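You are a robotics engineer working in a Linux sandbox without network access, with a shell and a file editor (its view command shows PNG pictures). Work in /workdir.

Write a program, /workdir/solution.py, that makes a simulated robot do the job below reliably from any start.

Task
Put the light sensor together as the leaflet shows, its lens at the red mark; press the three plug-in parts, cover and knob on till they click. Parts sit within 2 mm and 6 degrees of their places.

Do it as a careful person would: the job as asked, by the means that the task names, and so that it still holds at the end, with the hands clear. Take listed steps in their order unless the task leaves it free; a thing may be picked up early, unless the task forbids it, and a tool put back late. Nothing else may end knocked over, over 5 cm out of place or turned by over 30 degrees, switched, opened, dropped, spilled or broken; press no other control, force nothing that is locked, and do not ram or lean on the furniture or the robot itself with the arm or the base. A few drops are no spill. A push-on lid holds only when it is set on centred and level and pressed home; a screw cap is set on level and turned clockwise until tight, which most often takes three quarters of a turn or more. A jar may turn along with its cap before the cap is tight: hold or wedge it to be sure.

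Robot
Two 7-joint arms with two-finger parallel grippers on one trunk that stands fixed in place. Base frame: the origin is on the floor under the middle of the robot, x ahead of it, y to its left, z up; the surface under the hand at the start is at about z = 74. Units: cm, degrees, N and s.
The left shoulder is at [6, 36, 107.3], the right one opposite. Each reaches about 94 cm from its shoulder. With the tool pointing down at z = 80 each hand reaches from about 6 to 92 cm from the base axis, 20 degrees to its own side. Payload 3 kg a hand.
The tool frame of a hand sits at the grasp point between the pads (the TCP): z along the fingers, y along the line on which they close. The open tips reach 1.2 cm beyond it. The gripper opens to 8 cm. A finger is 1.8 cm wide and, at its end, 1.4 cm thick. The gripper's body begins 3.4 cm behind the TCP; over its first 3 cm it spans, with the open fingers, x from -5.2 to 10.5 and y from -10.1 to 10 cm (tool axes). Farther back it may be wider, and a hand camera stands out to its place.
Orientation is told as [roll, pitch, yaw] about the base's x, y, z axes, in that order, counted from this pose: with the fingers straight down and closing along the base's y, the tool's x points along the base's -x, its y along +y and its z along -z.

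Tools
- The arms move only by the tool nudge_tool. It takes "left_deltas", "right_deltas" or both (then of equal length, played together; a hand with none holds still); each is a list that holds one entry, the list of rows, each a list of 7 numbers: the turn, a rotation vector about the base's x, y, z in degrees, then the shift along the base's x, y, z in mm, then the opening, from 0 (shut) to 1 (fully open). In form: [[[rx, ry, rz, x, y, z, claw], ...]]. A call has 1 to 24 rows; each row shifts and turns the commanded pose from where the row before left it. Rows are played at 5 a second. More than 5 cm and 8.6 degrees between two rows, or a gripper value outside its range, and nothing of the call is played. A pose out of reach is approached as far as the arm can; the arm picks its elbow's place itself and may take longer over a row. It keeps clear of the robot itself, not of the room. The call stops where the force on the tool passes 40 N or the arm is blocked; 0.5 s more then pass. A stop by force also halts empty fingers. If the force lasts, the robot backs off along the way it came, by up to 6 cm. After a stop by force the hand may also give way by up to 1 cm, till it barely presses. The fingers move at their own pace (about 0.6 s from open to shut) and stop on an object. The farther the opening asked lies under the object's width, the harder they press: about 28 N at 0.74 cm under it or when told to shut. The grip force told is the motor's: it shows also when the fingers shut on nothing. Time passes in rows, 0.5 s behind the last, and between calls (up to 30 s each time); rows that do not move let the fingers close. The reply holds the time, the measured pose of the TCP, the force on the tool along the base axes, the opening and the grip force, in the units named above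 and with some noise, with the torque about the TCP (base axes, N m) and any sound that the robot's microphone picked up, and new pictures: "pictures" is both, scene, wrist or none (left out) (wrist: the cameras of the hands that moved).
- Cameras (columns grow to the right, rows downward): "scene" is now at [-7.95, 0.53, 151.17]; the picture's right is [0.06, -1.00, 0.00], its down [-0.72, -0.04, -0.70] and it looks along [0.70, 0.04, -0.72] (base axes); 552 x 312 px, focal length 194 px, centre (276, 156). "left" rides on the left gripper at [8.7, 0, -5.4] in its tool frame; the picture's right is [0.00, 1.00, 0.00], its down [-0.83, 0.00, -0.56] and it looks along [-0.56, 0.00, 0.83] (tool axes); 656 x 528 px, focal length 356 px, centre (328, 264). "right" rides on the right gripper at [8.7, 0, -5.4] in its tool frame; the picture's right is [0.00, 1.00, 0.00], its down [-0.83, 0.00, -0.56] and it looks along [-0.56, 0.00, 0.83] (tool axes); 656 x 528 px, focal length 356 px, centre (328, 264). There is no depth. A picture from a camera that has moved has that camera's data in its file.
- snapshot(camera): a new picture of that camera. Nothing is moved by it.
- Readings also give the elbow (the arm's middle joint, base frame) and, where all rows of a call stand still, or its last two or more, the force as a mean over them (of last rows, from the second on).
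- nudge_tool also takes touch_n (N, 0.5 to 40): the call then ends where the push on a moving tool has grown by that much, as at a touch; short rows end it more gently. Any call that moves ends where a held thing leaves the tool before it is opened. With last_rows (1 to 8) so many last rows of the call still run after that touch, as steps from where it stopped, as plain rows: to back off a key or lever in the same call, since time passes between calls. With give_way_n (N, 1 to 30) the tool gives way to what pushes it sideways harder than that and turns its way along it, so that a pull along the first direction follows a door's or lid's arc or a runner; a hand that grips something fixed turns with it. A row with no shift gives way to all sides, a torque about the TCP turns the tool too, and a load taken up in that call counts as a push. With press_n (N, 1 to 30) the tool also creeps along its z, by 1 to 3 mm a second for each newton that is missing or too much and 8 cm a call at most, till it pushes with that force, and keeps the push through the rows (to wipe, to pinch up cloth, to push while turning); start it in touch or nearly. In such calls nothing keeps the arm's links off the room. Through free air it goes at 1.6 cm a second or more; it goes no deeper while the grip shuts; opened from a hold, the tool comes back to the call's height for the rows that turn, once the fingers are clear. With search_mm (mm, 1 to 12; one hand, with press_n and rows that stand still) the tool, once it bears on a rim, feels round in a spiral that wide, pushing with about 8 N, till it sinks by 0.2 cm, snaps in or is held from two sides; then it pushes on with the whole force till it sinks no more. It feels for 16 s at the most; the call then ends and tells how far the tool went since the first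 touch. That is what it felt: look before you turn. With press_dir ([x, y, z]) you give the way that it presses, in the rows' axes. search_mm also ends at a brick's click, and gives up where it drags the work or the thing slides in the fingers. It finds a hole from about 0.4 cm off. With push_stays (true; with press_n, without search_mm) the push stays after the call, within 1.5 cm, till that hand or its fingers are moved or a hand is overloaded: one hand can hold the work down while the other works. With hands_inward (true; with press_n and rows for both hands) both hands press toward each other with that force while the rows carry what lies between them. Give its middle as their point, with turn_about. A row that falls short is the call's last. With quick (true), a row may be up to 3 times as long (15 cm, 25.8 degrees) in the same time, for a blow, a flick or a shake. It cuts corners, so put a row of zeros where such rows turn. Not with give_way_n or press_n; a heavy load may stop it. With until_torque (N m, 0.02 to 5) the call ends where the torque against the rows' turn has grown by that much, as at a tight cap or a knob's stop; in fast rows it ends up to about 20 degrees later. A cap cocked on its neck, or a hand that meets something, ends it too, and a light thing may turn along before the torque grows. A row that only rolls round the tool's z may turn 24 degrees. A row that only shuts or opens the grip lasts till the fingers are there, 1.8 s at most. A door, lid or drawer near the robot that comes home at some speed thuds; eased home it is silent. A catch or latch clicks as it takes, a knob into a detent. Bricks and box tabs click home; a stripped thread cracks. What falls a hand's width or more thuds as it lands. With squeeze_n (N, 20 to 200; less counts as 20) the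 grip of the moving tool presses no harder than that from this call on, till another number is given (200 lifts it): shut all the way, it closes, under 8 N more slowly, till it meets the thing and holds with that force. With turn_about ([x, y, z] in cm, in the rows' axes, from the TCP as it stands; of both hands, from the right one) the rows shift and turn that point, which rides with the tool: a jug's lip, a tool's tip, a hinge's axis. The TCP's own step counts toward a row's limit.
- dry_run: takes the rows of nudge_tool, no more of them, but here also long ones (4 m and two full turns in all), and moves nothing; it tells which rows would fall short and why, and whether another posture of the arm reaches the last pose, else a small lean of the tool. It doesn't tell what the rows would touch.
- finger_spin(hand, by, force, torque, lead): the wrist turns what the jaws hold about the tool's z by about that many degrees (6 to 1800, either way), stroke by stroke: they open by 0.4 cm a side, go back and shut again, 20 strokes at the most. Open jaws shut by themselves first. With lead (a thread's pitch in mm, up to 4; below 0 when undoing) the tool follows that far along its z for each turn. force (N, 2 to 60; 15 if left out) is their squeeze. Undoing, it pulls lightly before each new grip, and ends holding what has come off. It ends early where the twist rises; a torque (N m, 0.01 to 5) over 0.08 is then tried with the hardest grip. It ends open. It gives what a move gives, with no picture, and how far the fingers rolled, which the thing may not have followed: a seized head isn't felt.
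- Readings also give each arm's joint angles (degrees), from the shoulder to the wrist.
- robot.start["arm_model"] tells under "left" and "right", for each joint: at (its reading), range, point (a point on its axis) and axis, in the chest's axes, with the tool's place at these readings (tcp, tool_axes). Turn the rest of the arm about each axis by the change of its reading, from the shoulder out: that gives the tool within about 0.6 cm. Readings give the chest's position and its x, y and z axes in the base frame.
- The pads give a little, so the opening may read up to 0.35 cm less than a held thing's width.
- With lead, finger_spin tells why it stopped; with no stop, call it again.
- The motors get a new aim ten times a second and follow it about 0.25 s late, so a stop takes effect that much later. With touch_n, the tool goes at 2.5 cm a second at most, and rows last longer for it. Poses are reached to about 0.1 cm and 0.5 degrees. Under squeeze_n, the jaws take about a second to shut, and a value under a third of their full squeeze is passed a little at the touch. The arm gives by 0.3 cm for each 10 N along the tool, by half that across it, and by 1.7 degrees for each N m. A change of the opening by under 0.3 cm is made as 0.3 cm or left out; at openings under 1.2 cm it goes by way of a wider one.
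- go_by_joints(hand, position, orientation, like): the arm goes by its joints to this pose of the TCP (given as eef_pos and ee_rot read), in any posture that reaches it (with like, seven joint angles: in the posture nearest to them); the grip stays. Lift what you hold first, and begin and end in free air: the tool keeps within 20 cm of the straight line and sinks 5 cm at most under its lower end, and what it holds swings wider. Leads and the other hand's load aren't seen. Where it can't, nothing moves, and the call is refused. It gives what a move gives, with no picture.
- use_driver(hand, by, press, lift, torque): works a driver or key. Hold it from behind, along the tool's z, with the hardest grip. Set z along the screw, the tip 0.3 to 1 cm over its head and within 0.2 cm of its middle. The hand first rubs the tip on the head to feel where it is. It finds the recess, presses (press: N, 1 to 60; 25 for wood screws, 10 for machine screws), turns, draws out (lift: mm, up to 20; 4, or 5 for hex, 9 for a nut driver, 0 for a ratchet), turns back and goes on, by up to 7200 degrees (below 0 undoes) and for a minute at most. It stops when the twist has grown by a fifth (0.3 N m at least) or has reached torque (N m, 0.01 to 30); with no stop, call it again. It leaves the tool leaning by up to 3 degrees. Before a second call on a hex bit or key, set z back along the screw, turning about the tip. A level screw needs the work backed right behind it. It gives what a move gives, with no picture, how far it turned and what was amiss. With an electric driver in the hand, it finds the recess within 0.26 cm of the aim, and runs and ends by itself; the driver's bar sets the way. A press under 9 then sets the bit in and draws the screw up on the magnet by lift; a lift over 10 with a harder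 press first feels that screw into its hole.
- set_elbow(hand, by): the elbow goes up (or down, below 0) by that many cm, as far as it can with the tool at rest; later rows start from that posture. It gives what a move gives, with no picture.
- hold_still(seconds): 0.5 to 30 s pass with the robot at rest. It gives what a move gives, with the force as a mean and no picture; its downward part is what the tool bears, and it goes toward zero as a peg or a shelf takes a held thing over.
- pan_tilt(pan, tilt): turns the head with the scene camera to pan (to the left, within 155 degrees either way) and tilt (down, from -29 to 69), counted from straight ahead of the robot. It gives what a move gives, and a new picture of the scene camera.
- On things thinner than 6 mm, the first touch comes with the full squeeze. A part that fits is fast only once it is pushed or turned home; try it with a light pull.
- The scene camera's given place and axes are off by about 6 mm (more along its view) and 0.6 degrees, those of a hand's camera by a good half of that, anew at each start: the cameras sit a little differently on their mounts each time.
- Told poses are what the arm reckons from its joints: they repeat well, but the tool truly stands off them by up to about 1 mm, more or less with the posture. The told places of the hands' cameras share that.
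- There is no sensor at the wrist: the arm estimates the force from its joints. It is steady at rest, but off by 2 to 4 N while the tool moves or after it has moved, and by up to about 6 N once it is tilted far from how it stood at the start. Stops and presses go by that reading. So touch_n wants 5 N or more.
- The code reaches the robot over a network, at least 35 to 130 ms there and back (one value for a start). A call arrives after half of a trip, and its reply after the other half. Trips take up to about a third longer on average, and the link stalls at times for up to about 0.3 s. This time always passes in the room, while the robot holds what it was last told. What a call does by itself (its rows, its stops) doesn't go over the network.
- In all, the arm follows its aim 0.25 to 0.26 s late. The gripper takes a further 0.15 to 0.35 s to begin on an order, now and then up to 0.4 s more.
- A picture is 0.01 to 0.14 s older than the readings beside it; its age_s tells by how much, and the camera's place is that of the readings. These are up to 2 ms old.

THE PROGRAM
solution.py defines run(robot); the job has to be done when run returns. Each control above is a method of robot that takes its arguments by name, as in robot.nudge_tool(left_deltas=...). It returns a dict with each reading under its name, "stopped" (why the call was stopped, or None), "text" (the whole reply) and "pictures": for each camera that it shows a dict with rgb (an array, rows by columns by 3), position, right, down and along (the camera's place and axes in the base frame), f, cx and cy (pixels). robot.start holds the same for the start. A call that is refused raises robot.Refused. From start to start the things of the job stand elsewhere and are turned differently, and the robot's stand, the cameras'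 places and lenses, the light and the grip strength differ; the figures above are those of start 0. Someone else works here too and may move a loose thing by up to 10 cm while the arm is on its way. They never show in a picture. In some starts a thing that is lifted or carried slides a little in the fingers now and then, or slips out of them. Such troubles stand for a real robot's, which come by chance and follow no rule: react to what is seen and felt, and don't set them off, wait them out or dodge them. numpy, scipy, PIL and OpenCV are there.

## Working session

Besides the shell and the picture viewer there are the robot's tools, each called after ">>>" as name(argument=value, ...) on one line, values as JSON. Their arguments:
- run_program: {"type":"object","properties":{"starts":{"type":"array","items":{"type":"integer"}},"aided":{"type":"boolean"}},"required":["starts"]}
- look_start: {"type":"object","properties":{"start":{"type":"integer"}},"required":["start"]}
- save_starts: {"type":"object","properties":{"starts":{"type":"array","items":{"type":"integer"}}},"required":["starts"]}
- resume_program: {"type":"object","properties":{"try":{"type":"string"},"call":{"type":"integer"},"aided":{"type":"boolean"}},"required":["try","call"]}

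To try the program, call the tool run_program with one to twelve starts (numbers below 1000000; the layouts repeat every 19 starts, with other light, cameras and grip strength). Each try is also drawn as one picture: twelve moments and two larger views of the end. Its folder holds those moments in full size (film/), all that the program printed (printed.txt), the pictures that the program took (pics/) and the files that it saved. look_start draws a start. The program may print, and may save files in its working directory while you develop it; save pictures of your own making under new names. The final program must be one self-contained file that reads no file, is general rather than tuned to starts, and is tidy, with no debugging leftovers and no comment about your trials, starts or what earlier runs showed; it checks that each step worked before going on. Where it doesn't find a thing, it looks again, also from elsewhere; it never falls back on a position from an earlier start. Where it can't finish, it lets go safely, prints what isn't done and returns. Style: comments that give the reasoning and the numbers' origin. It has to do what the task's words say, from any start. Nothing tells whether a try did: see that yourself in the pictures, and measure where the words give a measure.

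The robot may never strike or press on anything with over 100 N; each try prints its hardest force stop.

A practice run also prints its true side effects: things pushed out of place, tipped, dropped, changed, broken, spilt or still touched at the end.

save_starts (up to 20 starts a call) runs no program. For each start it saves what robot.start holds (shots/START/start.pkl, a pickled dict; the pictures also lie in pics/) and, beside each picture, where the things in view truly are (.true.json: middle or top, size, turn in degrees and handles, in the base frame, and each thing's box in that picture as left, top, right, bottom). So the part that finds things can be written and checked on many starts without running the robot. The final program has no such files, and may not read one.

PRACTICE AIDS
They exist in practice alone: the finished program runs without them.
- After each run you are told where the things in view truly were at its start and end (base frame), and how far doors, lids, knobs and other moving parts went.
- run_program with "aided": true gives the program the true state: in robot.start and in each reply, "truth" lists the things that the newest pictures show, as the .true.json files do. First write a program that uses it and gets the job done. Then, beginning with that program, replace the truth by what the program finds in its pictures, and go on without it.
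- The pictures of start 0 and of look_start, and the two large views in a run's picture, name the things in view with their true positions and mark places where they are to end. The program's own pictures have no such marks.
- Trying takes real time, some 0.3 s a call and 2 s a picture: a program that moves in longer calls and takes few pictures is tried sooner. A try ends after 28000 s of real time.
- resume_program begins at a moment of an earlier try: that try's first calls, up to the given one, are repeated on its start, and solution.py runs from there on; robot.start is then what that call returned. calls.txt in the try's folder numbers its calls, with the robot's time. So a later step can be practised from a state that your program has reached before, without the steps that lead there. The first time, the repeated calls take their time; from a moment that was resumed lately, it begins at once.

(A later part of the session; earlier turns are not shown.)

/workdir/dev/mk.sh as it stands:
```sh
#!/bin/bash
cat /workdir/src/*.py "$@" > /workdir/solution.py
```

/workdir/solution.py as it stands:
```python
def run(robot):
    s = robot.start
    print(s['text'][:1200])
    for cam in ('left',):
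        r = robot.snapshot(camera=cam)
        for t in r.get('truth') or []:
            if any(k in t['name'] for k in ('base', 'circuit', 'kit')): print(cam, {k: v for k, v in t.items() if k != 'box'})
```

>>> resume_program(try="028_start131", call=71, aided=true)

```text
start 131: the program ran to its end; ended at 133 s after 1 calls; force stops 0; side effects: eye casing is still touched; picture: runs/030_start131/film.png
truly, at the start (base frame, cm): lens panel middle [73.9, 8.3, 75.2], turned -178.0 degrees; socket panel middle [71.5, -3.4, 75.7], turned -61.0 degrees; circuit board middle [65.3, 16.6, 77.4], turned -117.0 degrees; relay middle [71.2, -6.8, 75.5], turned 127.0 degrees; blade fuse middle [73.3, -14.2, 75.1], turned 177.0 degrees; terminal plug middle [76.3, -12.8, 74.5], turned -160.0 degrees; sensor cover middle [59.9, -9.9, 76.1], turned -129.0 degrees; trimmer knob middle [58.8, 22.5, 75.4], turned 11.0 degrees; grey t-shirt middle [60.7, 51.7, 78.4], its own corners (two of the hem, then the upper outer ends) [[61.5, 42.3, 74.4], [58.8, 52.8, 74.2], [73.6, 43.7, 75.2], [54.7, 44.8, 74.1]], the middle of its top edge [63.9, 62.8, 74.4], 12% lying open; sensor base middle [64.0, 4.0, 76.7], turned -90.0 degrees; yellow cloth middle [56.6, -42.9, 75.7], its own corners [[66.7, -40.4, 74.8], [64.6, -48.4, 74.1], [51.4, -46.5, 74.1], [51.7, -32.9, 74.1]], 29% lying open; sensor kit board middle [64.0, 4.0, 75.1], turned -90.0 degrees
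truly, at the end (base frame, cm): lens panel middle [73.9, 8.3, 75.2], turned -178.0 degrees; socket panel middle [71.5, -3.4, 75.7], turned -61.0 degrees; circuit board middle [64.1, 4.0, 77.7], turned -90.0 degrees; blade fuse middle [73.3, -14.2, 75.1], turned 177.0 degrees; terminal plug middle [76.3, -12.8, 74.5], turned -160.0 degrees; sensor cover middle [59.9, -9.9, 76.1], turned -129.0 degrees; sensor base middle [64.0, 4.0, 76.7], turned -90.0 degrees; sensor kit board middle [64.0, 4.0, 75.1], turned -90.0 degrees; yellow cloth middle [56.6, -42.9, 75.7], its own corners [[66.7, -40.4, 74.8], [64.6, -48.4, 74.1], [51.4, -46.5, 74.1], [51.7, -32.9, 74.1]], 29% lying open; sensor leaflet middle [89.9, 8.3, 87.3], turned -93.0 degrees
t: 132.6
left_eef_pos: [64.01, 4.11, 77.27]
left_ee_rot: [0.2, -0.1, -89.8]
left_force: [-1.2, 0.7, 4.9]
left_mean force: [-1.42, 0.68, 4.85]
left_moment: [0.05, -0.14, 0.3]
left_grip_width: 1.8
left_grip_force: 0.1
left_joint angles: [13.5, 46.2, 16.5, 98.8, -19.6, 37.7, -49.1]
left_elbow: [32.91, 27.1, 123.51]
right_eef_pos: [61.95, -44.0, 95.89]
right_ee_rot: [0.2, 0.4, 0.3]
right_force: [0.3, 0.2, 0.1]
right_mean force: [0.24, 0.18, 0.18]
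right_moment: [0.0, -0.14, 0.01]
right_grip_width: 8.0
right_grip_force: 0.0
right_joint angles: [-12.3, 11.1, 4.3, 121.8, -1.0, 47.6, -7.7]
right_elbow: [19.9, -38.4, 136.71]
left joints allow a turn about the tool's z of: [180.0, -210.0]
chest position: [-0.04, -0.01, 107.3]
chest axes: [[1.0, 0.0, 0.0001], [0.0, 1.0, 0.0], [-0.0001, 0.0, 1.0]]
head pan, tilt: [9.1, 48.8]
left {'name': 'circuit board', 'centre': [64.1, 4.0, 77.7], 'size': [8.6, 4.4, 4.2], 'yaw': -90.0, 'tilt': 0, 'foot_top_z': [75.6, 79.8]}
left {'name': 'sensor base', 'centre': [64.0, 4.0, 76.7], 'size': [11.0, 5.2, 3.8], 'yaw': -90.0, 'tilt': 0, 'foot_top_z': [74.8, 78.6]}
left {'name': 'sensor kit board', 'centre': [64.0, 4.0, 75.1], 'size': [50.0, 22.0, 2.2], 'yaw': -90.0, 'tilt': 0, 'foot_top_z': [74.0, 76.2]}
```

>>> resume_program(try="028_start131", call=72, aided=true)

```text
start 131: the program ran to its end; ended at 134 s after 1 calls; force stops 0; side effects: eye casing is still touched; picture: runs/031_start131/film.png
truly, at the start (base frame, cm): lens panel middle [73.9, 8.3, 75.2], turned -178.0 degrees; socket panel middle [71.5, -3.4, 75.7], turned -61.0 degrees; circuit board middle [65.3, 16.6, 77.4], turned -117.0 degrees; relay middle [71.2, -6.8, 75.5], turned 127.0 degrees; blade fuse middle [73.3, -14.2, 75.1], turned 177.0 degrees; terminal plug middle [76.3, -12.8, 74.5], turned -160.0 degrees; sensor cover middle [59.9, -9.9, 76.1], turned -129.0 degrees; trimmer knob middle [58.8, 22.5, 75.4], turned 11.0 degrees; grey t-shirt middle [60.7, 51.7, 78.4], its own corners (two of the hem, then the upper outer ends) [[61.5, 42.3, 74.4], [58.8, 52.8, 74.2], [73.6, 43.7, 75.2], [54.7, 44.8, 74.1]], the middle of its top edge [63.9, 62.8, 74.4], 12% lying open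; sensor base middle [64.0, 4.0, 76.7], turned -90.0 degrees; yellow cloth middle [56.6, -42.9, 75.7], its own corners [[66.7, -40.4, 74.8], [64.6, -48.4, 74.1], [51.4, -46.5, 74.1], [51.7, -32.9, 74.1]], 29% lying open; sensor kit board middle [64.0, 4.0, 75.1], turned -90.0 degrees
truly, at the end (base frame, cm): lens panel middle [73.9, 8.3, 75.2], turned -178.0 degrees; socket panel middle [71.5, -3.4, 75.7], turned -61.0 degrees; circuit board middle [64.0, 4.1, 81.1], turned -90.0 degrees; relay middle [71.2, -6.8, 75.5], turned 127.0 degrees; blade fuse middle [73.3, -14.2, 75.1], turned 177.0 degrees; terminal plug middle [76.3, -12.8, 74.5], turned -160.0 degrees; sensor cover middle [59.9, -9.9, 76.1], turned -129.0 degrees; sensor base middle [64.0, 4.1, 80.1], turned -90.0 degrees; sensor kit board middle [64.0, 4.0, 75.1], turned -90.0 degrees; yellow cloth middle [56.6, -42.9, 75.7], its own corners [[66.7, -40.4, 74.8], [64.6, -48.4, 74.1], [51.4, -46.5, 74.1], [51.7, -32.9, 74.1]], 29% lying open; sensor leaflet middle [89.9, 8.3, 87.3], turned -93.0 degrees
t: 134.2
left_eef_pos: [63.94, 4.19, 80.61]
left_ee_rot: [-0.1, -0.1, -89.8]
left_force: [-2.0, -1.1, -1.5]
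left_moment: [0.03, -0.17, -0.04]
left_grip_width: 1.8
left_grip_force: 0.2
left_joint angles: [12.4, 42.2, 17.8, 100.2, -18.3, 40.5, -49.9]
left_elbow: [31.9, 27.69, 125.41]
right_eef_pos: [61.99, -44.01, 95.89]
right_ee_rot: [0.2, 0.4, 0.3]
right_force: [0.0, 0.4, 0.0]
right_moment: [-0.05, -0.16, 0.01]
right_grip_width: 8.0
right_grip_force: 0.1
right_joint angles: [-12.3, 11.1, 4.3, 121.8, -1.0, 47.6, -7.7]
right_elbow: [19.9, -38.39, 136.7]
left joints allow a turn about the tool's z of: [180.0, -210.0]
chest position: [-0.02, -0.01, 107.3]
chest axes: [[1.0, 0.0, -0.0001], [0.0, 1.0, 0.0], [0.0001, 0.0, 1.0]]
head pan, tilt: [9.1, 48.8]
left {'name': 'circuit board', 'centre': [64.0, 4.1, 81.1], 'size': [8.6, 4.4, 4.2], 'yaw': -90.0, 'tilt': 1, 'foot_top_z': [78.9, 83.2]}
left {'name': 'sensor base', 'centre': [64.0, 4.1, 80.1], 'size': [11.0, 5.2, 3.8], 'yaw': -90.0, 'tilt': 1, 'foot_top_z': [78.1, 82.0]}
left {'name': 'sensor kit board', 'centre': [64.0, 4.0, 75.1], 'size': [50.0, 22.0, 2.2], 'yaw': -90.0, 'tilt': 0, 'foot_top_z': [74.0, 76.2]}
```

```bash
cd /workdir && dev/mk.sh && sed -n 1044,1475p solution.py
```

```text
# --------------------------------------------------------------------------
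# Room for the hands. They always come from above, so a map of heights will do.
# --------------------------------------------------------------------------

class Relief:
    """How high the bodies stand over a square of the table, `half` cm each way from `middle`."""

    def __init__(self, bodies, table, middle, half, cell):
        self.corner, self.cell, self.count = np.array(middle[:2]) - half, cell, int(2 * half / cell)
        self.heights, self.maps = np.full((self.count, self.count), table, np.float32), {}
        for shape, place in bodies:
            for solid in shape.solids:
                for face, normal in zip(solid.faces, solid.planes[:, :3] @ place[:3, :3].T):
                    if normal[2] > 0.01:
                        self._draw_face(apply(place, face), normal)

    def _draw_face(self, rim, normal):
        cells = (rim[:, :2] - self.corner) / self.cell
        (i0, j0), (i1, j1) = np.clip([cells.min(0), cells.max(0) + 2], 0, self.count).astype(int)
        if i1 > i0 and j1 > j0:
            mask = np.zeros((i1 - i0, j1 - j0), np.uint8)
            cv2.fillConvexPoly(mask, np.rint((cells - (i0, j0))[:, ::-1] * 16).astype(np.int32), 1, shift=4)
            i, j = np.ogrid[i0:i1, j0:j1]
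            along = normal[0] * (i - cells[0, 0]) + normal[1] * (j - cells[0, 1])
            heights = np.minimum(rim[0, 2] - along * self.cell / normal[2], rim[:, 2].max())
            self.heights[i0:i1, j0:j1] = np.maximum(self.heights[i0:i1, j0:j1], heights * mask)

    def under(self, points, margin=0.0):
        """The greatest height within `margin` of each point."""
        if margin not in self.maps:
            size = 2 * int(round(margin / self.cell)) + 1
            self.maps[margin] = cv2.dilate(self.heights, cv2.getStructuringElement(cv2.MORPH_ELLIPSE, (size, size)))
        i, j = (np.clip(((points[..., k] - np.float32(self.corner[k])) / self.cell + 0.5).astype(np.int32),
                        0, self.count - 1) for k in (0, 1))
        return self.maps[margin].take(i * self.count + j)

    def lift(self, points, margin):
        """How far each set of points has to rise to be clear (below 0: how far it may sink)."""
        return (self.under(points, margin) - points[..., 2]).max(-1)


def skin(shape, spacing):
    """Points all over a shape, its corners first."""
    return np.vstack([shape.corners, shape.edge_points, shape.surface(spacing)[0]]).astype(np.float32)


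def carried(poses, points):
    """The same points, or a set of its own, for each of many poses."""
    poses = poses.astype(np.float32)
    return points @ poses[:, :3, :3].transpose(0, 2, 1) + poses[:, None, :3, 3]


# The room that a finger passes through on its way in along the tool's z, with y counted from the pad's face.
PAD_THICKNESS = 1.45
SWEEP = Shape([box(PAD_HALF, (0, PAD_THICKNESS), (PAD_BACK, TIP), "dark"),
               Solid([(s * half, y, z)
                      for z, half, outer in ((PAD_BACK, 0.93, 1.55), (-1.7, 1.0, 2.25), (-3.4, 1.05, 2.6))
                      for s in SIGNS for y in (0, outer)], "grey")], 0.25)
SWEEP_SKIN, PALM_SKIN = skin(SWEEP, 0.45), skin(Shape(PALM.solids, 1.5), 2.2)


def finger_points(widths, gaps, points=SWEEP_SKIN):
    """For each width, points of the room that both fingers need to open from it by the gap on each side."""
    points = np.tile(points, (len(widths), 1, 1))
    points[..., 1] += np.c_[widths] / 2 + np.reshape(gaps, (-1, 1)) * np.minimum(points[..., 1] / PAD_THICKNESS, 1)
    return np.hstack([points, points * np.float32([1, -1, 1])])


def finger_distance(points, widths, gaps):
    """How far the nearest of each set of points (in the tool's axes) lies from that room."""
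    folded = points.copy()
    folded[..., 1] = np.abs(points[..., 1]) - np.c_[widths] / 2
    folded[..., 1] -= np.clip(folded[..., 1] - PAD_THICKNESS / 2, 0, np.reshape(gaps, (-1, 1)))
    folded = folded.reshape(-1, 3).T
    distances = [(planes[:, :3] @ folded + planes[:, 3:]).max(0)
                 for planes in np.split(SWEEP.planes, SWEEP.first_plane[1:])]
    return np.minimum(*distances).reshape(points.shape[:2]).min(1)


# --------------------------------------------------------------------------
# Grasps. A clamp is a pair of opposite faces; a grasp is a pose of the tool
# on it, in the part's own axes.
# --------------------------------------------------------------------------

def flats(middle, half, closings):
    """The clamps of a box: their axes (y across the two faces) and their half sizes along these."""
    turns = [tool_axes(Z if name != "z" else X, np.eye(3)["xyz".index(name)]) for name in closings]
    return [(pose(middle, axes), np.abs(axes.T) @ half) for axes in turns]


def rounds(middle, axis, radius, half_length, step):
    """The clamps of a cylinder. Its line of touch counts as 0.6 cm wide, so that it lies well on the pad."""
    return [(pose(middle, turn(axis, angle) @ tool_axes(axis, X)), np.array([0.3, radius, half_length]))
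            for angle in range(0, 180, step)]


def plug_in_clamps(name):
    body, foot = (solid.corners.max(0) for solid in SHAPES[name].solids[:2])
    return (flats((0, 0, (body[2] + foot[2]) / 2), body - Z * (body[2] + foot[2]) / 2, "xy")
            + flats((0, 0, 0.36), foot - Z * 0.36, "xy")
            + flats((0, 0, body[2] / 2), (*foot[:2] - 0.05, body[2] / 2), "z"))


PLATE_CLAMPS = flats((0, 0, 1.77), (1.94, 0.15, 1.69), "xy") + flats((0, 0, 1.73), (1.9, 0.12, 1.73), "z")
CLAMPS = {
    "board": flats((0, 0, 1.26), (0.7, 0.7, 1.1), "xy") + flats((0, 0, 0.08), (2.2, 4.3, 0.08), "x"),
    **{name: plug_in_clamps(name) for name in SOCKETS},
    "lens panel": PLATE_CLAMPS + rounds(BOSS + 0.43 * Y, Y, 1.12, 0.28, 15),
    "socket panel": (PLATE_CLAMPS + rounds(BOSS - 0.95 * Y, Y, 0.61, 0.5, 30)
                     + flats(BOSS - 0.65 * Y, (0.4, 0.8, 0.4), "y")),
    "cover": (flats((0, 0, 1.335), (2.6, 5.5, 1.335), "x")
              + [flats((s * 2.3, 0, 1.335), (0.3, 5.5, 1.335), "z")[0] for s in SIGNS]),
    "knob": rounds((0, 0, 0.6), Z, 0.81, 0.6, 15) + flats((0, 0, 0.655), (0.55, 0.55, 0.655), "z"),
}
# `way` numbers the tool's orientations; `gap` is how far each finger opens beyond the width;
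# `twin` says which of TWINS the part is seated as; `short` how far the hand has to stop short of its aim;
# `vague` that the part may sit anyhow between the fingers.
GRASP = np.dtype([("tool", float, (4, 4)), ("clamp", float, (4, 4)), ("half", float, 3), ("width", float), ("way", int),
                  ("gap", float), ("twin", int), ("short", float), ("vague", bool), ("cost", float)])
# The part of a pad that is trusted to hold, in cells of 0.1 cm.
PAD = np.array([(x, 0, z) for x in np.arange(-0.75, 0.8, 0.1)
                for z in np.arange(TIP - 0.1, PAD_BACK + 0.08, -0.1)], np.float32)


def backed(tools, distances):
    """Tool poses drawn back along their own z."""
    tools = tools.copy()
    tools[..., :3, 3] -= tools[..., :3, 2] * np.asarray(distances)[..., None]
    return tools


def grip_cost(name, grasps):
    """Low for a wide patch of pad on the faces, near the part's middle; infinite for too small a patch."""
    local = carried(np.linalg.inv(grasps["clamp"]) @ grasps["tool"], PAD)[..., ::2]
    cover = np.clip((grasps["half"][:, None, ::2] - np.abs(local)) / 0.1 + 0.5, 0, 1).prod(-1)
    area = cover.sum(1) * 0.01 + 1e-6
    patch = carried(grasps["tool"], (cover @ PAD * 0.01 / area[:, None])[:, None].astype(np.float32))[:, 0]
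    lever = np.linalg.norm(patch - SHAPES[name].middle, axis=1)
    return np.where(area > 0.1, 0.2 / area + 0.02 * lever ** 2, np.inf), patch


def grasps_on(name, clamps):
    """Each clamp from every side, 15 degrees apart, at several depths and offsets, where the part leaves room."""
    shape, found = SHAPES[name], []
    points = np.vstack([shape.corners, shape.surface(max(0.2, shape.radius / 14))[0]]).astype(np.float32)
    for way, ((clamp, half), angle) in enumerate(itertools.product(clamps, range(0, 360, 15))):
        axes = turn(Y, angle)
        wide, _, deep = np.abs(axes.T) @ half
        places = [(aside, 0, depth - deep - TIP) for aside in np.linspace(-1, 1, 17) * (wide + 0.55)
                  for depth in (0.45, 0.55, 0.65, 0.8, 1.0, 1.3, 1.65) if depth < 2 * deep + 0.5]
        grasps = np.zeros(len(places), GRASP)
        grasps["tool"] = clamp @ pose(axes=axes)
        grasps["tool"][:, :3, 3] += np.array(places) @ grasps["tool"][0, :3, :3].T
        grasps["clamp"], grasps["half"], grasps["width"], grasps["way"] = clamp, half, 2 * half[1], 2 * way
        local = apply(inverse(clamp @ pose(axes=axes)), points)
        beside = local[np.abs(local[:, 1]) > half[1] + 0.04]
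        x, z = (beside[:, k] - np.array(places)[:, k:k + 1] for k in (0, 2))
        free = ~((np.abs(x) < PAD_HALF + 0.08) & (z < TIP + 0.1)).any(1)
        found.append(grasps[free & (local[:, 2].min() - np.array(places)[:, 2] > -3.1)])
    grasps = np.concatenate(found)
    grasps["cost"] = grip_cost(name, grasps)[0]
    return grasps[np.isfinite(grasps["cost"])]


@functools.cache
def all_grasps(name):
    return grasps_on(name, CLAMPS[name])


def pinches(name, place):
    """Grasps across the middle of a lying part at any angle to its faces; it turns as the fingers close."""
    clamps = []
    for yaw in range(0, 180, 10):
        axes = turn(Z, yaw)
        corners = apply(place, SHAPES[name].corners) @ axes
        low, high = corners.min(0), corners.max(0)
        if high[1] - low[1] < 7:
            clamps.append((inverse(place) @ pose(axes @ (low + high) / 2, axes), np.r_[0.8, (high - low)[1:] / 2]))
    grasps = grasps_on(name, clamps)
    grasps["way"], grasps["vague"] = grasps["way"] + 2 * 24 * len(CLAMPS[name]), True
    return grasps[np.abs((np.linalg.inv(grasps["clamp"]) @ grasps["tool"] @ (0, 0, TIP / 2, 1))[:, 0]) < 0.45]


def either_way_round(grasps):
    """The fingers fit the same with the camera on the other side."""
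    other = grasps.copy()
    other["tool"], other["way"] = other["tool"] @ pose(axes=turn(Z, 180)), other["way"] + 1
    return np.concatenate([grasps, other])


def cheapest(grasps, count):
    """The best so many for each way of the tool, best first."""
    grasps = grasps[np.isfinite(grasps["cost"])]
    grasps = grasps[np.argsort(grasps["cost"], kind="stable")]
    order = np.argsort(grasps["way"], kind="stable")
    ways = grasps["way"][order]
    return grasps[np.sort(order[np.arange(len(ways)) - np.searchsorted(ways, ways) < count])]


# --------------------------------------------------------------------------
# Planning: which hand takes a part how, and whether the other hand has to
# take it over before it can go into its seat
# --------------------------------------------------------------------------

# Ever tighter ways for the fingers: the gap beside the part, the margin from other things, and what that costs.
SQUEEZES = ((0.5, 0.3, 0), (0.35, 0.15, 0.15), (0.22, 0.1, 0.4), (0.15, 0.05, 0.9))
MOST_TILT = 52        # degrees; beyond this the wrist comes down on the table
PALM_MARGIN = 0.75    # the palm's points lie about twice this far apart
APPROACH = 3.5        # cm that the fingers come in along themselves; the palm begins that far back
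HANDOVER_GAP, HANDOVER_COST, FAILURE_COST = 0.35, 0.6, 0.7


def other_hand(hand):
    return HANDS[1 - HANDS.index(hand)]


def side_of(hand):
    return Y if hand == "left" else -Y


def tilts(tools):
    return np.degrees(np.arccos(np.clip(-tools[..., 2, 2], -1, 1)))


class Route(NamedTuple):
    cost: float
    hand: str                   # takes the part from where it lies, or holds it already
    grasp: np.void
    final: np.void = None       # the grasp that seats it: the same hand's, or with a meeting the other's
    meeting: np.ndarray = None  # where the part is when it changes hands


class Room:
    """The free room among some bodies: coarse over the whole table, fine about one spot."""

    def __init__(self, kit, bodies, spot=None):
        self.kit = kit
        self.coarse = Relief(bodies, kit.table, kit.tray[:3, 3], 50, 0.25)
        self.fine = None if spot is None else Relief(bodies, kit.table, spot, 11, 0.05)

    def palm_lift(self, tools):
        return self.coarse.lift(carried(tools, PALM_SKIN), PALM_MARGIN) + 0.3

    def finger_lift(self, tools, widths, gap, margin):
        return self.fine.lift(carried(tools, finger_points(widths, gap)), margin)

    def hand_lift(self, tools, opening, load=None):
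        """For moves through the air, where the coarse map will do; `load` are points that ride with the tool."""
        points = [PALM_SKIN, finger_points([opening], 0, SWEEP_SKIN[::3])[0]] + ([] if load is None else [load])
        return self.coarse.lift(carried(tools, np.vstack(points).astype(np.float32)), 2 * PALM_MARGIN)


class Planner:
    def __init__(self, kit, arms):
        self.kit, self.arms = kit, arms
        self.failures = Counter()  # for the part in work: how often each (hand, way) went wrong

    def clearance(self, hand, joints):
        """For each posture, the arm's distance from the leaflet, the table and the walls."""
        centres, radii = self.arms[hand].balls(joints)
        x, y, z = np.moveaxis(centres - self.kit.tray[:3, 3], -1, 0)
        leaflet = LEAFLET.distance(apply(inverse(self.kit.leaflet), centres.reshape(-1, 3))).reshape(x.shape)
        return (np.min([leaflet, z - 1, WALL_AHEAD - x, WALL_RIGHT + y], 0) - radii).min(1)

    def postures(self, hand, tools, now=None):
        """The best posture for each tool pose, and its cost."""
        joints, costs = self.arms[hand].postures(np.asarray(tools), now)
        clearance = self.clearance(hand, joints)
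        costs = np.where(clearance > 0, costs + (1 - clearance / 6).clip(0) ** 2, np.inf).reshape(len(tools), -1)
        return joints.reshape(len(tools), -1, 7)[np.arange(len(tools)), costs.argmin(1)], costs.min(1)

    def with_arm(self, hand, grasps, tools):
        """The grasps that this arm reaches, with its cost added; one solution serves for each way of the tool."""
        if len(grasps):
            _, first, which = np.unique(tools[:, :3, :3].reshape(-1, 9).round(2) + 0.0, axis=0,
                                        return_index=True, return_inverse=True)
            grasps = grasps.copy()
            joints, costs = self.postures(hand, tools[first])
            joints, reached = self.arms[hand].solve(shifted(backed(tools[first], APPROACH), 2 * Z), joints, 6, 0)
            reached &= self.clearance(hand, joints) > 0.7
            grasps["cost"] += np.where(reached, 0.3 * costs, np.inf)[which.ravel()]
            grasps["cost"] += [FAILURE_COST * self.failures[hand, way] for way in grasps["way"]]
        return grasps[np.isfinite(grasps["cost"])]

    def picks(self, name, place, grasps, bodies):
        """For each hand, the grasps by which it can take a part from its place, as deep as its neighbours allow."""
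        room = Room(self.kit, bodies, apply(place, SHAPES[name].middle))
        # On the part's own footing a closing finger just slides, but on anything higher it would catch,
        # so that counts as taller by the arm's error.
        footing = apply(place, SHAPES[name].corners)[:, 2].min()
        room.fine.heights += np.float32(0.1) * (room.fine.heights > footing + 0.15)
        grasps = grasps[tilts(place @ grasps["tool"]) < MOST_TILT]
        best = grasps.copy()
        best["cost"], todo = np.inf, np.arange(len(grasps))
        for gap, margin, penalty in SQUEEZES:
            todo = todo[best["cost"][todo] > grasps["cost"][todo] + penalty]
            tried = grasps[todo]
            for _ in range(2):  # backing off along a leaning tool brings other things under it
                tools = place @ tried["tool"]
                lift = room.finger_lift(tools, tried["width"], gap, margin)
                back = np.maximum(lift + 0.06, 0) / -tools[:, 2, 2]
                tried["tool"], tried["short"] = backed(tried["tool"], back), tried["short"] + back
            tried["gap"] = gap
            tried["cost"] = np.where(lift < 0.02, grip_cost(name, tried)[0] + penalty, np.inf)
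            better = tried["cost"] < best["cost"][todo]
            best[todo[better]] = tried[better]
        _, first = np.unique(best["tool"][:, :3].reshape(-1, 12).round(2) + 0.0, axis=0, return_index=True)
        best = either_way_round(cheapest(best[first], 40))
        tools = place @ best["tool"]
        best["cost"] += 0.4 * (tilts(tools) / 45) ** 2
        best = best[room.palm_lift(tools) < 0]
        return {hand: self.with_arm(hand, best, place @ best["tool"]) for hand in HANDS}

    def finals(self, name, grasps, room, leeway):
        """Of the grasps, those that leave room at the seat, for each way round that the part may go in."""
        twins = TWINS[name][::max(1, len(TWINS[name]) // 12)]
        seats = np.array([self.kit.seat(name) @ pose(axes=twin) for twin in twins])
        grasps = grasps[tilts(seats[0] @ grasps["tool"]) < MOST_TILT]
        # The push that seats it should pass through the pads, or the part turns between them.
        lever = np.linalg.norm(grip_cost(name, grasps)[1][:, :2], axis=1)
        grasps["cost"] += (0.3 if name in PANELS else 2) * lever ** 2
        grasps["cost"] += 0.6 * (tilts(seats[0] @ grasps["tool"]) / 45) ** 2
        # A panel may be let go well above its seat, since its slots guide it; the others only when all but in.
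        early, rate = (1.6, 0.1) if name in PANELS else (0.25, 3)
        found = []
        for twin, seat in enumerate(seats):
            tried, tools = grasps.copy(), seat @ grasps["tool"]
            extra, palm = np.full(len(grasps), np.inf), room.palm_lift(tools)
            for gap, margin, penalty in SQUEEZES[1:]:
                short = np.maximum(palm, room.finger_lift(tools, grasps["width"], gap, margin))
                cost = np.where(short <= early + leeway, penalty + rate * (short + 0.15).clip(0), np.inf)
                better = cost < extra
                extra[better], tried["gap"][better], tried["short"][better] = cost[better], gap, short[better].clip(0)
            tried["cost"], tried["twin"] = tried["cost"] + extra, twin * len(TWINS[name]) // len(seats)
            found.append(tried[np.isfinite(extra)])
        return np.concatenate(found)

    def seat_tools(self, name, finals):
        twins = np.array([pose(axes=twin) for twin in TWINS[name]])
        return self.kit.seat(name) @ twins[finals["twin"]] @ finals["tool"]

    def route(self, name, holds, bodies):
        """The cheapest way to the seat from `holds`: for each hand, the grasps that it can have the part by.

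        A pick never comes out just as planned. So a part in the hand gets some leeway and a wider
        choice of second grasps, or a route near the limits would be lost each time that it is begun."""
        leeway, choice = (0.25, 400) if self.kit.held else (0, 25)
        room, routes = Room(self.kit, bodies, self.kit.seat(name)[:3, 3]), []
        for hand, grasps in holds.items():
            finals = self.finals(name, cheapest(grasps, 12), room, leeway)
            finals = finals[np.argsort(finals["cost"])[:400]]
            finals = self.with_arm(hand, finals, self.seat_tools(name, finals))
            if len(finals):
                final = finals[finals["cost"].argmin()]
                grasp = grasps[(grasps["tool"] == final["tool"]).all((1, 2))][0]
                routes.append(Route(final["cost"], hand, grasp, final))
        if not routes or min(route.cost for route in routes) > HANDOVER_COST + 0.8:
            finals = all_grasps(name)
            # The second hand is free to choose, so it takes the part steeply and over its middle.
            finals = finals[tilts(self.kit.seat(name) @ finals["tool"]) < 35]
            lever = np.linalg.norm(grip_cost(name, finals)[1][:, :2], axis=1)
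            finals = finals[lever < 0.15 + np.abs(finals["clamp"][:, 1, 3])]
            finals = self.finals(name, either_way_round(finals), room, leeway)
            for hand, grasps in holds.items():
                takes = self.with_arm(other_hand(hand), finals, self.seat_tools(name, finals))
                takes = takes[np.argsort(takes["cost"])]
                takes = takes[np.sort(np.unique(takes["tool"].reshape(-1, 16), axis=0, return_index=True)[1])]
                bound = min([route.cost for route in routes] + [9])
                routes += self.handovers(hand, grasps, cheapest(takes, choice), room, bound)
        return min(routes, key=lambda route: route.cost, default=None)

    def handovers(self, hand, gives, takes, room, bound):
        """Routes cheaper than `bound` on which the other hand's fingers find room beside this hand's."""
        i, j = np.nonzero(gives["tool"][:, :3, 2] @ takes["tool"][:, :3, 2].T < 0.3)  # else the palms meet
        costs = gives["cost"][i] + takes["cost"][j] + HANDOVER_COST
        order, routes, meetings = np.argsort(costs), [], {}
        for chunk in np.array_split(order, len(order) // 3000 + 1):
            chunk = chunk[costs[chunk] < bound - 0.2]
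            for points in (SWEEP_SKIN[:8], SWEEP_SKIN):
                give, take = gives[i[chunk]], takes[j[chunk]]
                apart = fingers_apart(give, take, points)
                chunk, apart = chunk[apart > 0.09], apart[apart > 0.09]
            totals = costs[chunk] + 0.06 / (apart - 0.04)
            for total, k in sorted(zip(totals, chunk)):
                give, take = gives[i[k]], takes[j[k]]
                if total < bound - 0.1 and len(meetings) < 60:
                    if (give["way"], take["way"]) not in meetings:
                        meetings[give["way"], take["way"]] = self.meeting(hand, give, take, room)
                    cost, place = meetings[give["way"], take["way"]]
                    if total + cost < bound:
                        bound = total + cost
                        routes.append(Route(bound, hand, give, take, place))
        return routes

    def meeting(self, hand, give, take, room):
        """The cost and place of a change of hands: low over the table before the kit, each arm on its own side."""
        tools = np.array([give["tool"], take["tool"]])
        for one, two in ((0, 1), (1, 0)):
            points = np.vstack([PALM_SKIN, finger_points([(give, take)[one]["width"]], HANDOVER_GAP)[0]])
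            if PALM.distance(apply(inverse(tools[two]) @ tools[one], points)).min() < 0.6:
                return np.inf, None
        across = unit(tools[0, :3, 2] - tools[1, :3, 2])
        aligned = Rotation.align_vectors([-side_of(hand)], [across])[0].as_matrix()
        spot = self.kit.tray[:3, 3] - (TRAY_HALF[0] + 5, 0, TRAY_THICKNESS)
        places = np.array([pose(spot, turn(Z, yaw) @ turn(X, roll) @ turn(Y, pitch) @ aligned)
                           for yaw, roll in ((0, 0), (-30, 0), (30, 0), (0, -20), (0, 20))
                           for pitch in range(0, 360, 30)])
        lifts = np.maximum(*(room.hand_lift(places @ tool, 8) for tool in tools)) + 2
        places[:, 2, 3] += lifts
        places = places[np.argsort(lifts)[:24]]
        costs, balls = 0.02 * np.sort(lifts)[:24], []
        for arm, tool in zip((hand, other_hand(hand)), tools):
            joints, cost = self.postures(arm, places @ tool)
            costs += 0.3 * cost
            balls.append(self.arms[arm].balls(joints))
        (ours, radii), (theirs, _) = balls
        gaps = np.linalg.norm(ours[:, :, None] - theirs[:, None], axis=-1) - radii - radii[:, None]
        costs[gaps.min((1, 2)) < 1] = np.inf
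        return costs.min(), places[costs.argmin()]


def fingers_apart(gives, takes, points):
    """For each pair of grasps, the least distance between the two hands' fingers."""
    if not len(gives):
        return np.zeros(0)
    theirs = carried(np.linalg.inv(takes["tool"]) @ gives["tool"], finger_points(gives["width"], HANDOVER_GAP, points))
    return finger_distance(theirs, takes["width"], HANDOVER_GAP)


# --------------------------------------------------------------------------
# The robot's controls, in terms of poses as the arms tell them
```

```bash
cd /workdir && sed -n 360,426p solution.py; sed -n 660,945p solution.py
```

```text
# that neither the light nor a camera's cast matters.
# --------------------------------------------------------------------------

COLOURS = [  # stuff, the share of its pixels in this cluster, the three figures' means, and their spread
    ("tray", 0.85, (0.00, -0.01, 0.06), (0.022, 0.033, 0.18)),
    ("tray", 0.15, (-0.03, 0.06, -0.45), (0.030, 0.045, 0.20)),
    ("table", 0.9, (-0.25, 0.22, 0.03), (0.029, 0.031, 0.20)),
    ("table", 0.1, (-0.27, 0.27, -0.45), (0.035, 0.040, 0.20)),
    ("grey", 0.9, (-0.07, 0.13, -0.13), (0.025, 0.037, 0.23)),
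    ("grey", 0.1, (-0.10, 0.20, -0.64), (0.035, 0.045, 0.19)),
    ("metal", 1.0, (-0.05, 0.15, -0.11), (0.033, 0.050, 0.24)),
    ("white", 1.0, (-0.04, 0.08, 0.18), (0.023, 0.039, 0.29)),
    ("dark", 0.7, (-0.10, 0.21, -0.72), (0.043, 0.051, 0.20)),
    ("dark", 0.3, (-0.20, 0.30, -1.03), (0.122, 0.067, 0.15)),
    ("slate", 1.0, (-0.09, 0.20, -0.58), (0.035, 0.050, 0.24)),
    ("hole", 1.0, (-0.27, 0.32, -0.88), (0.116, 0.148, 0.28)),
    ("red", 0.5, (0.79, 0.20, -0.22), (0.097, 0.041, 0.17)),
    ("red", 0.3, (0.56, 0.11, 0.03), (0.141, 0.034, 0.18)),
    ("red", 0.2, (0.38, 0.13, -0.50), (0.120, 0.050, 0.25)),
    ("orange", 0.6, (0.43, -0.41, 0.14), (0.033, 0.077, 0.19)),
    ("orange", 0.4, (0.33, -0.12, -0.34), (0.076, 0.097, 0.30)),
    ("yellow", 0.8, (0.09, -0.78, 0.16), (0.022, 0.106, 0.16)),
    ("yellow", 0.2, (0.06, -0.41, -0.13), (0.030, 0.123, 0.38)),
    ("green", 0.7, (-0.55, -0.31, -0.04), (0.055, 0.042, 0.18)),
    ("green", 0.3, (-0.38, -0.13, -0.49), (0.130, 0.087, 0.25)),
    ("board", 0.7, (-0.54, -0.12, -0.42), (0.123, 0.042, 0.18)),
    ("board", 0.2, (-0.17, 0.01, 0.06), (0.072, 0.041, 0.31)),
    ("board", 0.2, (-0.45, 0.02, -0.78), (0.103, 0.068, 0.17)),
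    ("blue", 0.7, (-0.39, 0.40, -0.08), (0.044, 0.042, 0.17)),
    ("blue", 0.2, (-0.27, 0.30, -0.18), (0.063, 0.055, 0.34)),
    ("blue", 0.1, (-0.48, 0.47, -0.39), (0.051, 0.045, 0.25)),
]
STUFFS = list(dict.fromkeys(row[0] for row in COLOURS)) + ["print"]
# Stuffs that colour alone doesn't part; one of a group is no evidence against another.
ALIKE = [{"grey", "metal", "white"}, {"dark", "hole", "slate"}, {"slate", "grey", "metal"}, {"green", "board"}]
KIN = np.array([[a == b or b == "print" or any({a, b} <= group for group in ALIKE) for b in STUFFS] + [False]
                for a in STUFFS])
COLOUR_LOW, COLOUR_STEP, COLOUR_COUNT = np.array([-1.2, -1.4, -2.0]), np.array([0.02, 0.02, 0.1]), (120, 105, 29)


def colour_evidence():
    """For each stuff and each cell of colour: from -1 (surely another stuff) to 1 (surely this)."""
    cells = COLOUR_LOW + COLOUR_STEP * (np.indices(COLOUR_COUNT).reshape(3, -1).T + 0.5)
    likely = dict.fromkeys(STUFFS[:-1], 0)
    for name, share, mean, spread in COLOURS:  # Student's t, whose long tails allow for glare and shade
        likely[name] += share * (1 + (((cells - mean) / spread) ** 2).sum(1) / 8) ** -5.5 / np.prod(spread)
    rows = []
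    for name, own in likely.items():
        rivals = [key for key, kin in zip(likely, KIN[STUFFS.index(name)]) if not kin and key != "hole"]
        other = np.max([likely[key] for key in rivals], 0) + 0.5
        rows.append((own - other) / (own + other))
    return np.array(rows, np.float32)


def colour_cells(image, white):
    logs = np.log(image / white + np.float32(0.02))
    figures = np.stack([logs[..., 0] - logs[..., 1], logs[..., 2] - logs[..., 1], logs.max(-1)], -1)
    cells = ((figures - COLOUR_LOW) / COLOUR_STEP).astype(np.int32)
    return np.ravel_multi_index(np.moveaxis(cells, -1, 0), COLOUR_COUNT, mode="clip").astype(np.int32)


EVIDENCE = colour_evidence()


# --------------------------------------------------------------------------
# Pictures, and fitting the edges of shapes to them
# --------------------------------------------------------------------------
                        view.mount = view.mount @ from_twist(step[span])
            else:
                views[key].slack = views[key].slack + step[span]
    return places, found[:, 0] / (found[:, 1] + 1)


def warmth_plan(views, height, xs, ys):
    """A level map (rows: xs) of how warm the colour is, from -0.5 (the table) to 0.5 (card and paper)."""
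    grid = np.stack([*np.meshgrid(xs, ys, indexing="ij"), np.full((len(xs), len(ys)), height)], -1)
    layers = []
    for view in views:
        local = apply(inverse(view.camera), grid)
        pixels = view.pixels(local)
        seen = view.inside(pixels) & (local[..., 2] > 2) & (local[..., 2] < view.read(view.blinds([]), pixels) + 0.5)
        colour = view.read(view.image, pixels) + 5
        layers.append(np.ma.array(np.log(colour[..., 0] / colour[..., 2]), mask=~seen))
    plan = np.ma.median(np.ma.stack(layers), axis=0).filled(np.nan)
    low, high = np.nanpercentile(plan, [25, 90])
    return np.nan_to_num(np.clip((plan - low) / (high - low), 0, 1) - 0.5).astype(np.float32)


def find_rim(views, height, xs, ys, yaws, beyond):
    """Where an outline is warmest inside and coolest outside: (score up to 1, pose).

    `beyond(x, y)` tells how far a point lies outside the outline; the bands compared are 1.5 cm wide."""
    cell, margin = 0.5, 60
    xs, ys = (np.arange(low - margin * cell, high + margin * cell, cell) for low, high in (xs, ys))
    plan, span = warmth_plan(views, height, xs, ys), np.arange(-margin, margin + 1) * cell
    offsets, best = np.stack(np.meshgrid(span, span, indexing="ij"), -1), (-1, None)
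    for yaw in yaws:
        outside = beyond(*np.moveaxis(offsets @ turn(Z, yaw)[:2, :2], -1, 0))
        inner, outer = (np.abs(outside - band) < 0.75 for band in (-0.75, 0.75))
        score = cv2.matchTemplate(plan, (inner / inner.sum() - outer / outer.sum()).astype(np.float32), cv2.TM_CCORR)
        i, j = np.unravel_index(score.argmax(), score.shape)
        if score[i, j] > best[0]:
            best = (score[i, j], pose((xs[i + margin], ys[j + margin], height), turn(Z, yaw)))
    return best


def find_tray(views):
    return find_rim(views, TABLE_HEIGHT + TRAY_THICKNESS, (35, 100), (-40, 40), range(-90, 90, 2),
                    lambda x, y: np.maximum(np.abs(x) - TRAY_HALF[0], np.abs(y) - TRAY_HALF[1]))


def find_leaflet(views, tray):
    """Its foot, behind the kit board; only the lowest 4 cm count, since higher up it leaves the table."""
    x, y, z = tray[:3, 3]
    _, foot = find_rim(views, z - TRAY_THICKNESS, (x + 12, x + 35), (y - 25, y + 25), range(-30, 31),
                       lambda x, y: np.where(x < 4, np.maximum(-x, np.abs(y) - LEAFLET_HALF), 9))
    blinds = [view.blinds([(SHAPES["tray"], tray)]) for view in views]
    firm = firmness((1, 0.1, 0.02), (0.1, 0.1, 2))
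    return adjust([LEAFLET_FOOT], [foot], [firm], views, blinds, (6, 6, 4, 3, 2, 1.5, 1))[0][0]


# --------------------------------------------------------------------------
# Finding a part: colour says roughly how it lies, edges say exactly
# --------------------------------------------------------------------------

# In this order the telling colours come first, and the dark parts are sought in what is left.
MAIN_STUFF = {"board": "board", "cover": "blue", "lens panel": "red", "relay": "orange", "plug": "green",
              "fuse": "yellow", "socket panel": "slate", "knob": "dark"}
SIDES = spread_directions(200).astype(np.float32)
CUBE_TURNS = Rotation.create_group("O").as_matrix()
# Every way that a part may lie, about 17 degrees apart.
ALL_TURNS = np.array([turn(Z, yaw) @ tool_axes(up, X + 0.1 * Y).T for yaw in range(0, 360, 15)
                      for up in np.vstack([np.eye(3), -np.eye(3), spread_directions(110)])])
FLAT_TURNS = ALL_TURNS[np.abs(ALL_TURNS[:, 2]).max(1) > 0.9999]
CLEAR_OUTLINE = 0.47  # in close views a right fit has over half its outline on edges, one 0.4 cm off under 0.44


class Fit(NamedTuple):
    place: np.ndarray
    gain: float     # cm2 of the right colour less those of the wrong one, summed over the views
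    seen: float     # cm2 in sight, summed likewise
    outline: float  # the share of the outline that lies on edges

    @property
    def colour(self):
        return self.gain / (self.seen + 1e-3)

    def merit(self):
        return self.gain * (0.3 + self.outline)

    def sure(self):
        return self.colour > 0.4 and self.outline > 0.6

    def likely(self):
        """Right fits lie well above these shares, and wrong ones have under 0.4 of their outline."""
        return self.gain > 0.3 and self.colour > 0.15 and self.outline > 0.42


def ground(tray, points):
    """The height of the kit board, or beside it of the table, under the points."""
    beside = (np.abs((points - tray[:3, 3]) @ tray[:3, :2]) > TRAY_HALF).any(-1)
    return tray[2, 3] - TRAY_THICKNESS * beside


@functools.cache
def looks(name):
    """The middle of a part's main stuff, points on the part from there, their stuff, and for each
    of SIDES those that show and how large."""
    shape = SHAPES[name]
    points, normals, areas, stuffs = shape.surface(np.sqrt(shape.surface(0.3)[2].sum() / 420))
    cover = np.array([areas * np.maximum(normals @ side, 0) * ~shape.hides(points + 0.01 * normals, 100 * side)
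                      for side in SIDES], np.float32)
    shown = np.argsort(-cover, axis=1)[:, :int(np.percentile((cover > 0).sum(1), 90))]
    main = np.vstack([solid.corners for solid in shape.solids if solid.stuff == MAIN_STUFF[name]])
    pivot = (main.min(0) + main.max(0)) / 2
    return (pivot, (points - pivot).astype(np.float32), np.array([STUFFS.index(s) for s in shape.stuffs])[stuffs],
            shown, np.take_along_axis(cover, shown, 1))


class Search:
    """Looks for one part in some views, among other bodies whose places are known.

    A colour that one of those explains already is little reason for the part to be there, so it
    counts for a fifth, unless the part is `expected` at that very place."""

    def __init__(self, name, views, bodies, tray, expected):
        self.shape, self.main, self.tray = SHAPES[name], STUFFS.index(MAIN_STUFF[name]), tray
        self.pivot, self.points, self.stuffs, self.shown, self.cover = looks(name)
        self.twins, self.explained = np.array(TWINS[name]), 1 if expected else 0.2
        self.sights = self.all_sights = [(view, *view.scenery(bodies)) for view in views]

    def score(self, middles, axes):
        """For each pose the area that speaks for it less that against it, and the area in sight (cm2)."""
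        gain, seen = np.zeros((2, len(middles)))
        for view, blinds, known in self.sights:
            to_camera = inverse(view.camera)
            local, centres = (to_camera[:3, :3] @ axes).astype(np.float32), apply(to_camera, middles).astype(np.float32)
            side = (-(centres[:, None] @ local)[:, 0] @ SIDES.T).argmax(1)
            shown = self.shown[side]
            x, y, z = (local @ self.points[shown].transpose(0, 2, 1) + centres[..., None]).transpose(1, 0, 2)
            scale = np.float32(view.focal) / np.maximum(z, 0.1)
            u, v = ((a * scale + np.float32(c + 0.5)).astype(np.int32) for a, c in zip((x, y), view.centre))
            inside = (u > 0) & (u < view.size[0]) & (v > 0) & (v < view.size[1])
            at, stuffs = (v * int(view.size[0]) + u) * inside, self.stuffs[shown]
            area = self.cover[side] * (inside & (z < blinds.take(at) + 0.4))
            evidence = EVIDENCE.take(stuffs * EVIDENCE.shape[1] + view.cells.take(at))
            evidence[(evidence > 0) & KIN[stuffs, known.take(at)]] *= self.explained
            gain += (area * evidence).sum(1)
            seen += area.sum(1)
        # What would be sunk in the board or the table is out of sight, and has to count against a pose here.
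        points = self.points[::5] @ axes.transpose(0, 2, 1) + middles[:, None]
        sunk = np.clip((ground(self.tray, points) - points[..., 2] - 0.05) / 0.15, 0, 1).mean(1)
        return gain - 4 * sunk * self.cover.sum(1).mean() * len(self.sights), seen

    def distinct(self, axes, gains, count, degrees):
        """Indices of the best orientations, none of them within so many degrees of a better one."""
        free, chosen = np.ones(len(axes), bool), []
        while len(chosen) < count and free.any():
            chosen.append(np.where(free, gains, -np.inf).argmax())
            traces = axes.reshape(-1, 9) @ (axes[chosen[-1]] @ self.twins).reshape(-1, 9).T
            free &= traces.max(1) < 1 + 2 * np.cos(np.radians(degrees))
        return chosen

    def climb(self, middles, axes, spread, keep, rounds=9, level=False):
        """Random search from each start, narrowing as it goes; gives the `keep` best different poses.

        With `level` the part only slides and turns on the ground."""
        chance, tries = np.random.default_rng(0), 36
        for step in range(rounds):
            scale = spread * 0.12 ** (step / (rounds - 1))
            shifts = chance.normal(size=(len(middles), tries, 3)) * scale
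            spins = chance.normal(size=(len(middles), tries, 3)) * min(0.25, scale / (0.7 * self.shape.radius))
            shifts[:, 0] = spins[:, 0] = 0
            if level:
                shifts[..., 2] = spins[..., :2] = 0
            tried = Rotation.from_rotvec(spins.reshape(-1, 3)).as_matrix() @ np.repeat(axes, tries, 0)
            gain = self.score((middles[:, None] + shifts).reshape(-1, 3), tried)[0].reshape(-1, tries)
            elite = np.argsort(-gain, axis=1)[:, :4, None]
            middles = middles + np.take_along_axis(shifts, elite, 1).mean(1)
            axes = Rotation.from_rotvec(np.take_along_axis(spins, elite, 1).mean(1)).as_matrix() @ axes
            best = self.distinct(axes, np.sort(gain)[:, -4:].mean(1), max(keep, int(0.75 * len(middles))), 12)
            middles, axes = middles[best], axes[best]
        return [pose(m - a @ self.pivot, a) for m, a in zip(middles[:keep], axes[:keep])]

    def spots(self, relief, count):
        """The likeliest places of the part's middle: on top of what is known, where most views see its main colour."""
        cell = 0.4
        grid = np.meshgrid(np.arange(-26, 22, cell), np.arange(-32, 32, cell), np.arange(0.25, 3, 0.5), indexing="ij")
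        points, votes, voters = np.stack(grid, -1) + self.tray[:3, 3] * (1, 1, 0), 0, 1.5
        points[..., 2] += relief.under(points)
        for view, blinds, known in self.all_sights:
            local = apply(inverse(view.camera), points)
            pixels = view.pixels(local)
            seen = view.inside(pixels) & (local[..., 2] > 3) & (local[..., 2] < view.read(blinds, pixels) + 0.5)
            there = (EVIDENCE[self.main].take(view.cells) > 0) & ~KIN[self.main].take(known)
            votes, voters = votes + seen * view.read(there, pixels), voters + seen
        size = self.shape.radius / 3
        votes = (votes / voters) ** 3 * (points[..., 2] < self.tray[2, 3] + 6)
        heaps = gaussian_filter(votes, (size / cell, size / cell, size / 0.7), mode="constant")
        found, least = [], max(0.001, 0.2 * heaps.max())
        while len(found) < count and heaps.max() > least:
            spot = peak = points[np.unravel_index(heaps.argmax(), heaps.shape)]
            for _ in range(4):  # on to the middle of the votes that one such part could cover
                near = np.linalg.norm((points - spot)[..., :2], axis=-1) < self.shape.radius
                spot = np.average(points[near], 0, votes[near] + 1e-9)
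            heaps[near | (np.linalg.norm((points - peak)[..., :2], axis=-1) < self.shape.radius)] = 0
            found.append(spot)
        return found

    def focus(self, spot, count=5):
        """From here on only the nearest views that show the spot are used."""
        def rank(sight):
            view, blinds, _ = sight
            local = apply(inverse(view.camera), spot + self.shape.radius / 2 * np.vstack([np.eye(3), -X, -Y]))
            pixels = view.pixels(local)
            shows = view.inside(pixels) & (local[:, 2] > 2) & (local[:, 2] < view.read(blinds, pixels) + 0.5)
            return shows.mean() / np.linalg.norm(local[0])
        self.sights = [sight for sight in sorted(self.all_sights, key=rank, reverse=True)[:count] if rank(sight) > 0]

    def settle(self, place, firm=firmness(0.5, 20), reaches=(3, 2, 1.5, 1, 1, 0.7, 0.7)):
        """Fits the edges from a rough pose."""
        views, blinds = [s[0] for s in self.sights], [s[1] for s in self.sights]
        (place,), (outline,) = adjust([self.shape], [place], [firm], views, blinds, reaches)
        (gain,), (seen,) = self.score(apply(place, [self.pivot]), place[None, :3, :3])
        return Fit(place, gain, seen, outline)

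    def by_edges(self, starts, reach):
        """Of the fits from poses that are off by up to `reach` pixels, the one with the clearest outline.

        For a part among grey walls or between fingers, where little of its colour shows."""
        fits = [self.settle(start, firmness(0.15, 2.5), (*range(reach, 1, -1), 1.5, 1, 0.7, 0.7)) for start in starts]
        return max(fits, key=lambda fit: fit.outline)

    def right_way_up(self, panel):
        """A panel's pose or its upside-down one. They differ by a 0.08 cm bevel and by 0.15 cm at the boss,
        so each view is fitted by itself: then only the shape counts, not the camera's place."""
        def borne_out(place):
            share = np.zeros(2)
            for view, blinds, _ in self.sights:
                (own,), _ = adjust([self.shape], [place], [firmness(0.03, 0.5)], [view], [blinds], (1, 0.7, 0.7))
                points, ways, outline = view.edges(self.shape, own, blinds)
                share += sum(view.pull(points, ways, counted, 0.6)[2] for counted in (outline, np.ones_like(outline)))
            return share[0] / (share[1] + 1)
        return max((self.settle(start, firmness(0.2, 5), (2, 1.5, 1, 1, 0.7, 0.7)).place
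                    for start in (panel, panel @ UPSIDE_DOWN)), key=borne_out)

    def around(self, spot):
        """The fits near a spot, best first, with nothing known of how the part is turned."""
        self.focus(spot, 4)
        floors = ground(self.tray, spot + self.shape.radius / 2 * np.array([X, Y, -X, -Y]))
        spread, roughs = 0.2 + 0.15 * self.shape.radius, []
        # Most parts lie flat on the ground; the others lean on something, and may lie higher.
        for turns, floor, level in ((FLAT_TURNS, floors.max(), True), (ALL_TURNS, floors.mean(), False)):
            middles = np.tile(spot, (len(turns), 1))
            middles[:, 2] = np.maximum(floor - (turns[:, 2] @ self.points.T).min(1), 0 if level else spot[2] - 0.6)
            best = self.distinct(turns, self.score(middles, turns)[0], 20, 30)
            roughs.append(self.climb(middles[best], turns[best], spread, 3, level=level))
        self.focus(spot, 7)
        fits = [self.settle(rough) for rough in roughs[0]] + [self.polish(roughs[1][0], 0.35)]
        return self.look_alikes(max(fits, key=Fit.merit).place)

    def polish(self, place, spread):
        """The fit that colour and edges lead to from a pose that is off by about `spread` cm."""
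        return self.settle(self.climb(apply(place, [self.pivot]), place[None, :3, :3], spread, 1, 12)[0])

    def look_alikes(self, place):
        """These parts are nearly boxes, so what fits next best is a quarter or a half turn away."""
        middles, axes = np.tile(apply(place, self.pivot), (24, 1)), place[:3, :3] @ CUBE_TURNS
        best = self.distinct(axes, self.score(middles, axes)[0], 10, 45)
        fits = [self.settle(rough) for rough in [place] + self.climb(middles[best], axes[best], 0.2, 4, 6)]
        best = self.distinct(np.array([fit.place[:3, :3] for fit in fits]), [fit.merit() for fit in fits], 4, 45)
        return [fits[i] for i in best]


def laid_flat(name, place, tray):
    """The pose made level and set on the ground if it is nearly so, which is surer than any fit; else None."""
    k = np.abs(place[2, :3]).argmax()
    if name in PANELS and k != 1:  # on its edge it leans in its holder
        return None
    up = place[:3, k] * np.sign(place[2, k])
    middle = apply(place, SHAPES[name].middle)
    level = turned_about(place, middle, Rotation.align_vectors([Z], [up])[0].as_matrix())
    corners = apply(level, SHAPES[name].corners)
    drop = (corners[:, 2] - ground(tray, corners)).min()
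    return shifted(level, -Z * drop) if up[2] > np.cos(np.radians(4)) and abs(drop) < 0.15 else None


# --------------------------------------------------------------------------
# The arms' geometry
# --------------------------------------------------------------------------

SPARE = 8  # degrees that a planned posture keeps from each limit, for the straight moves that follow it
```

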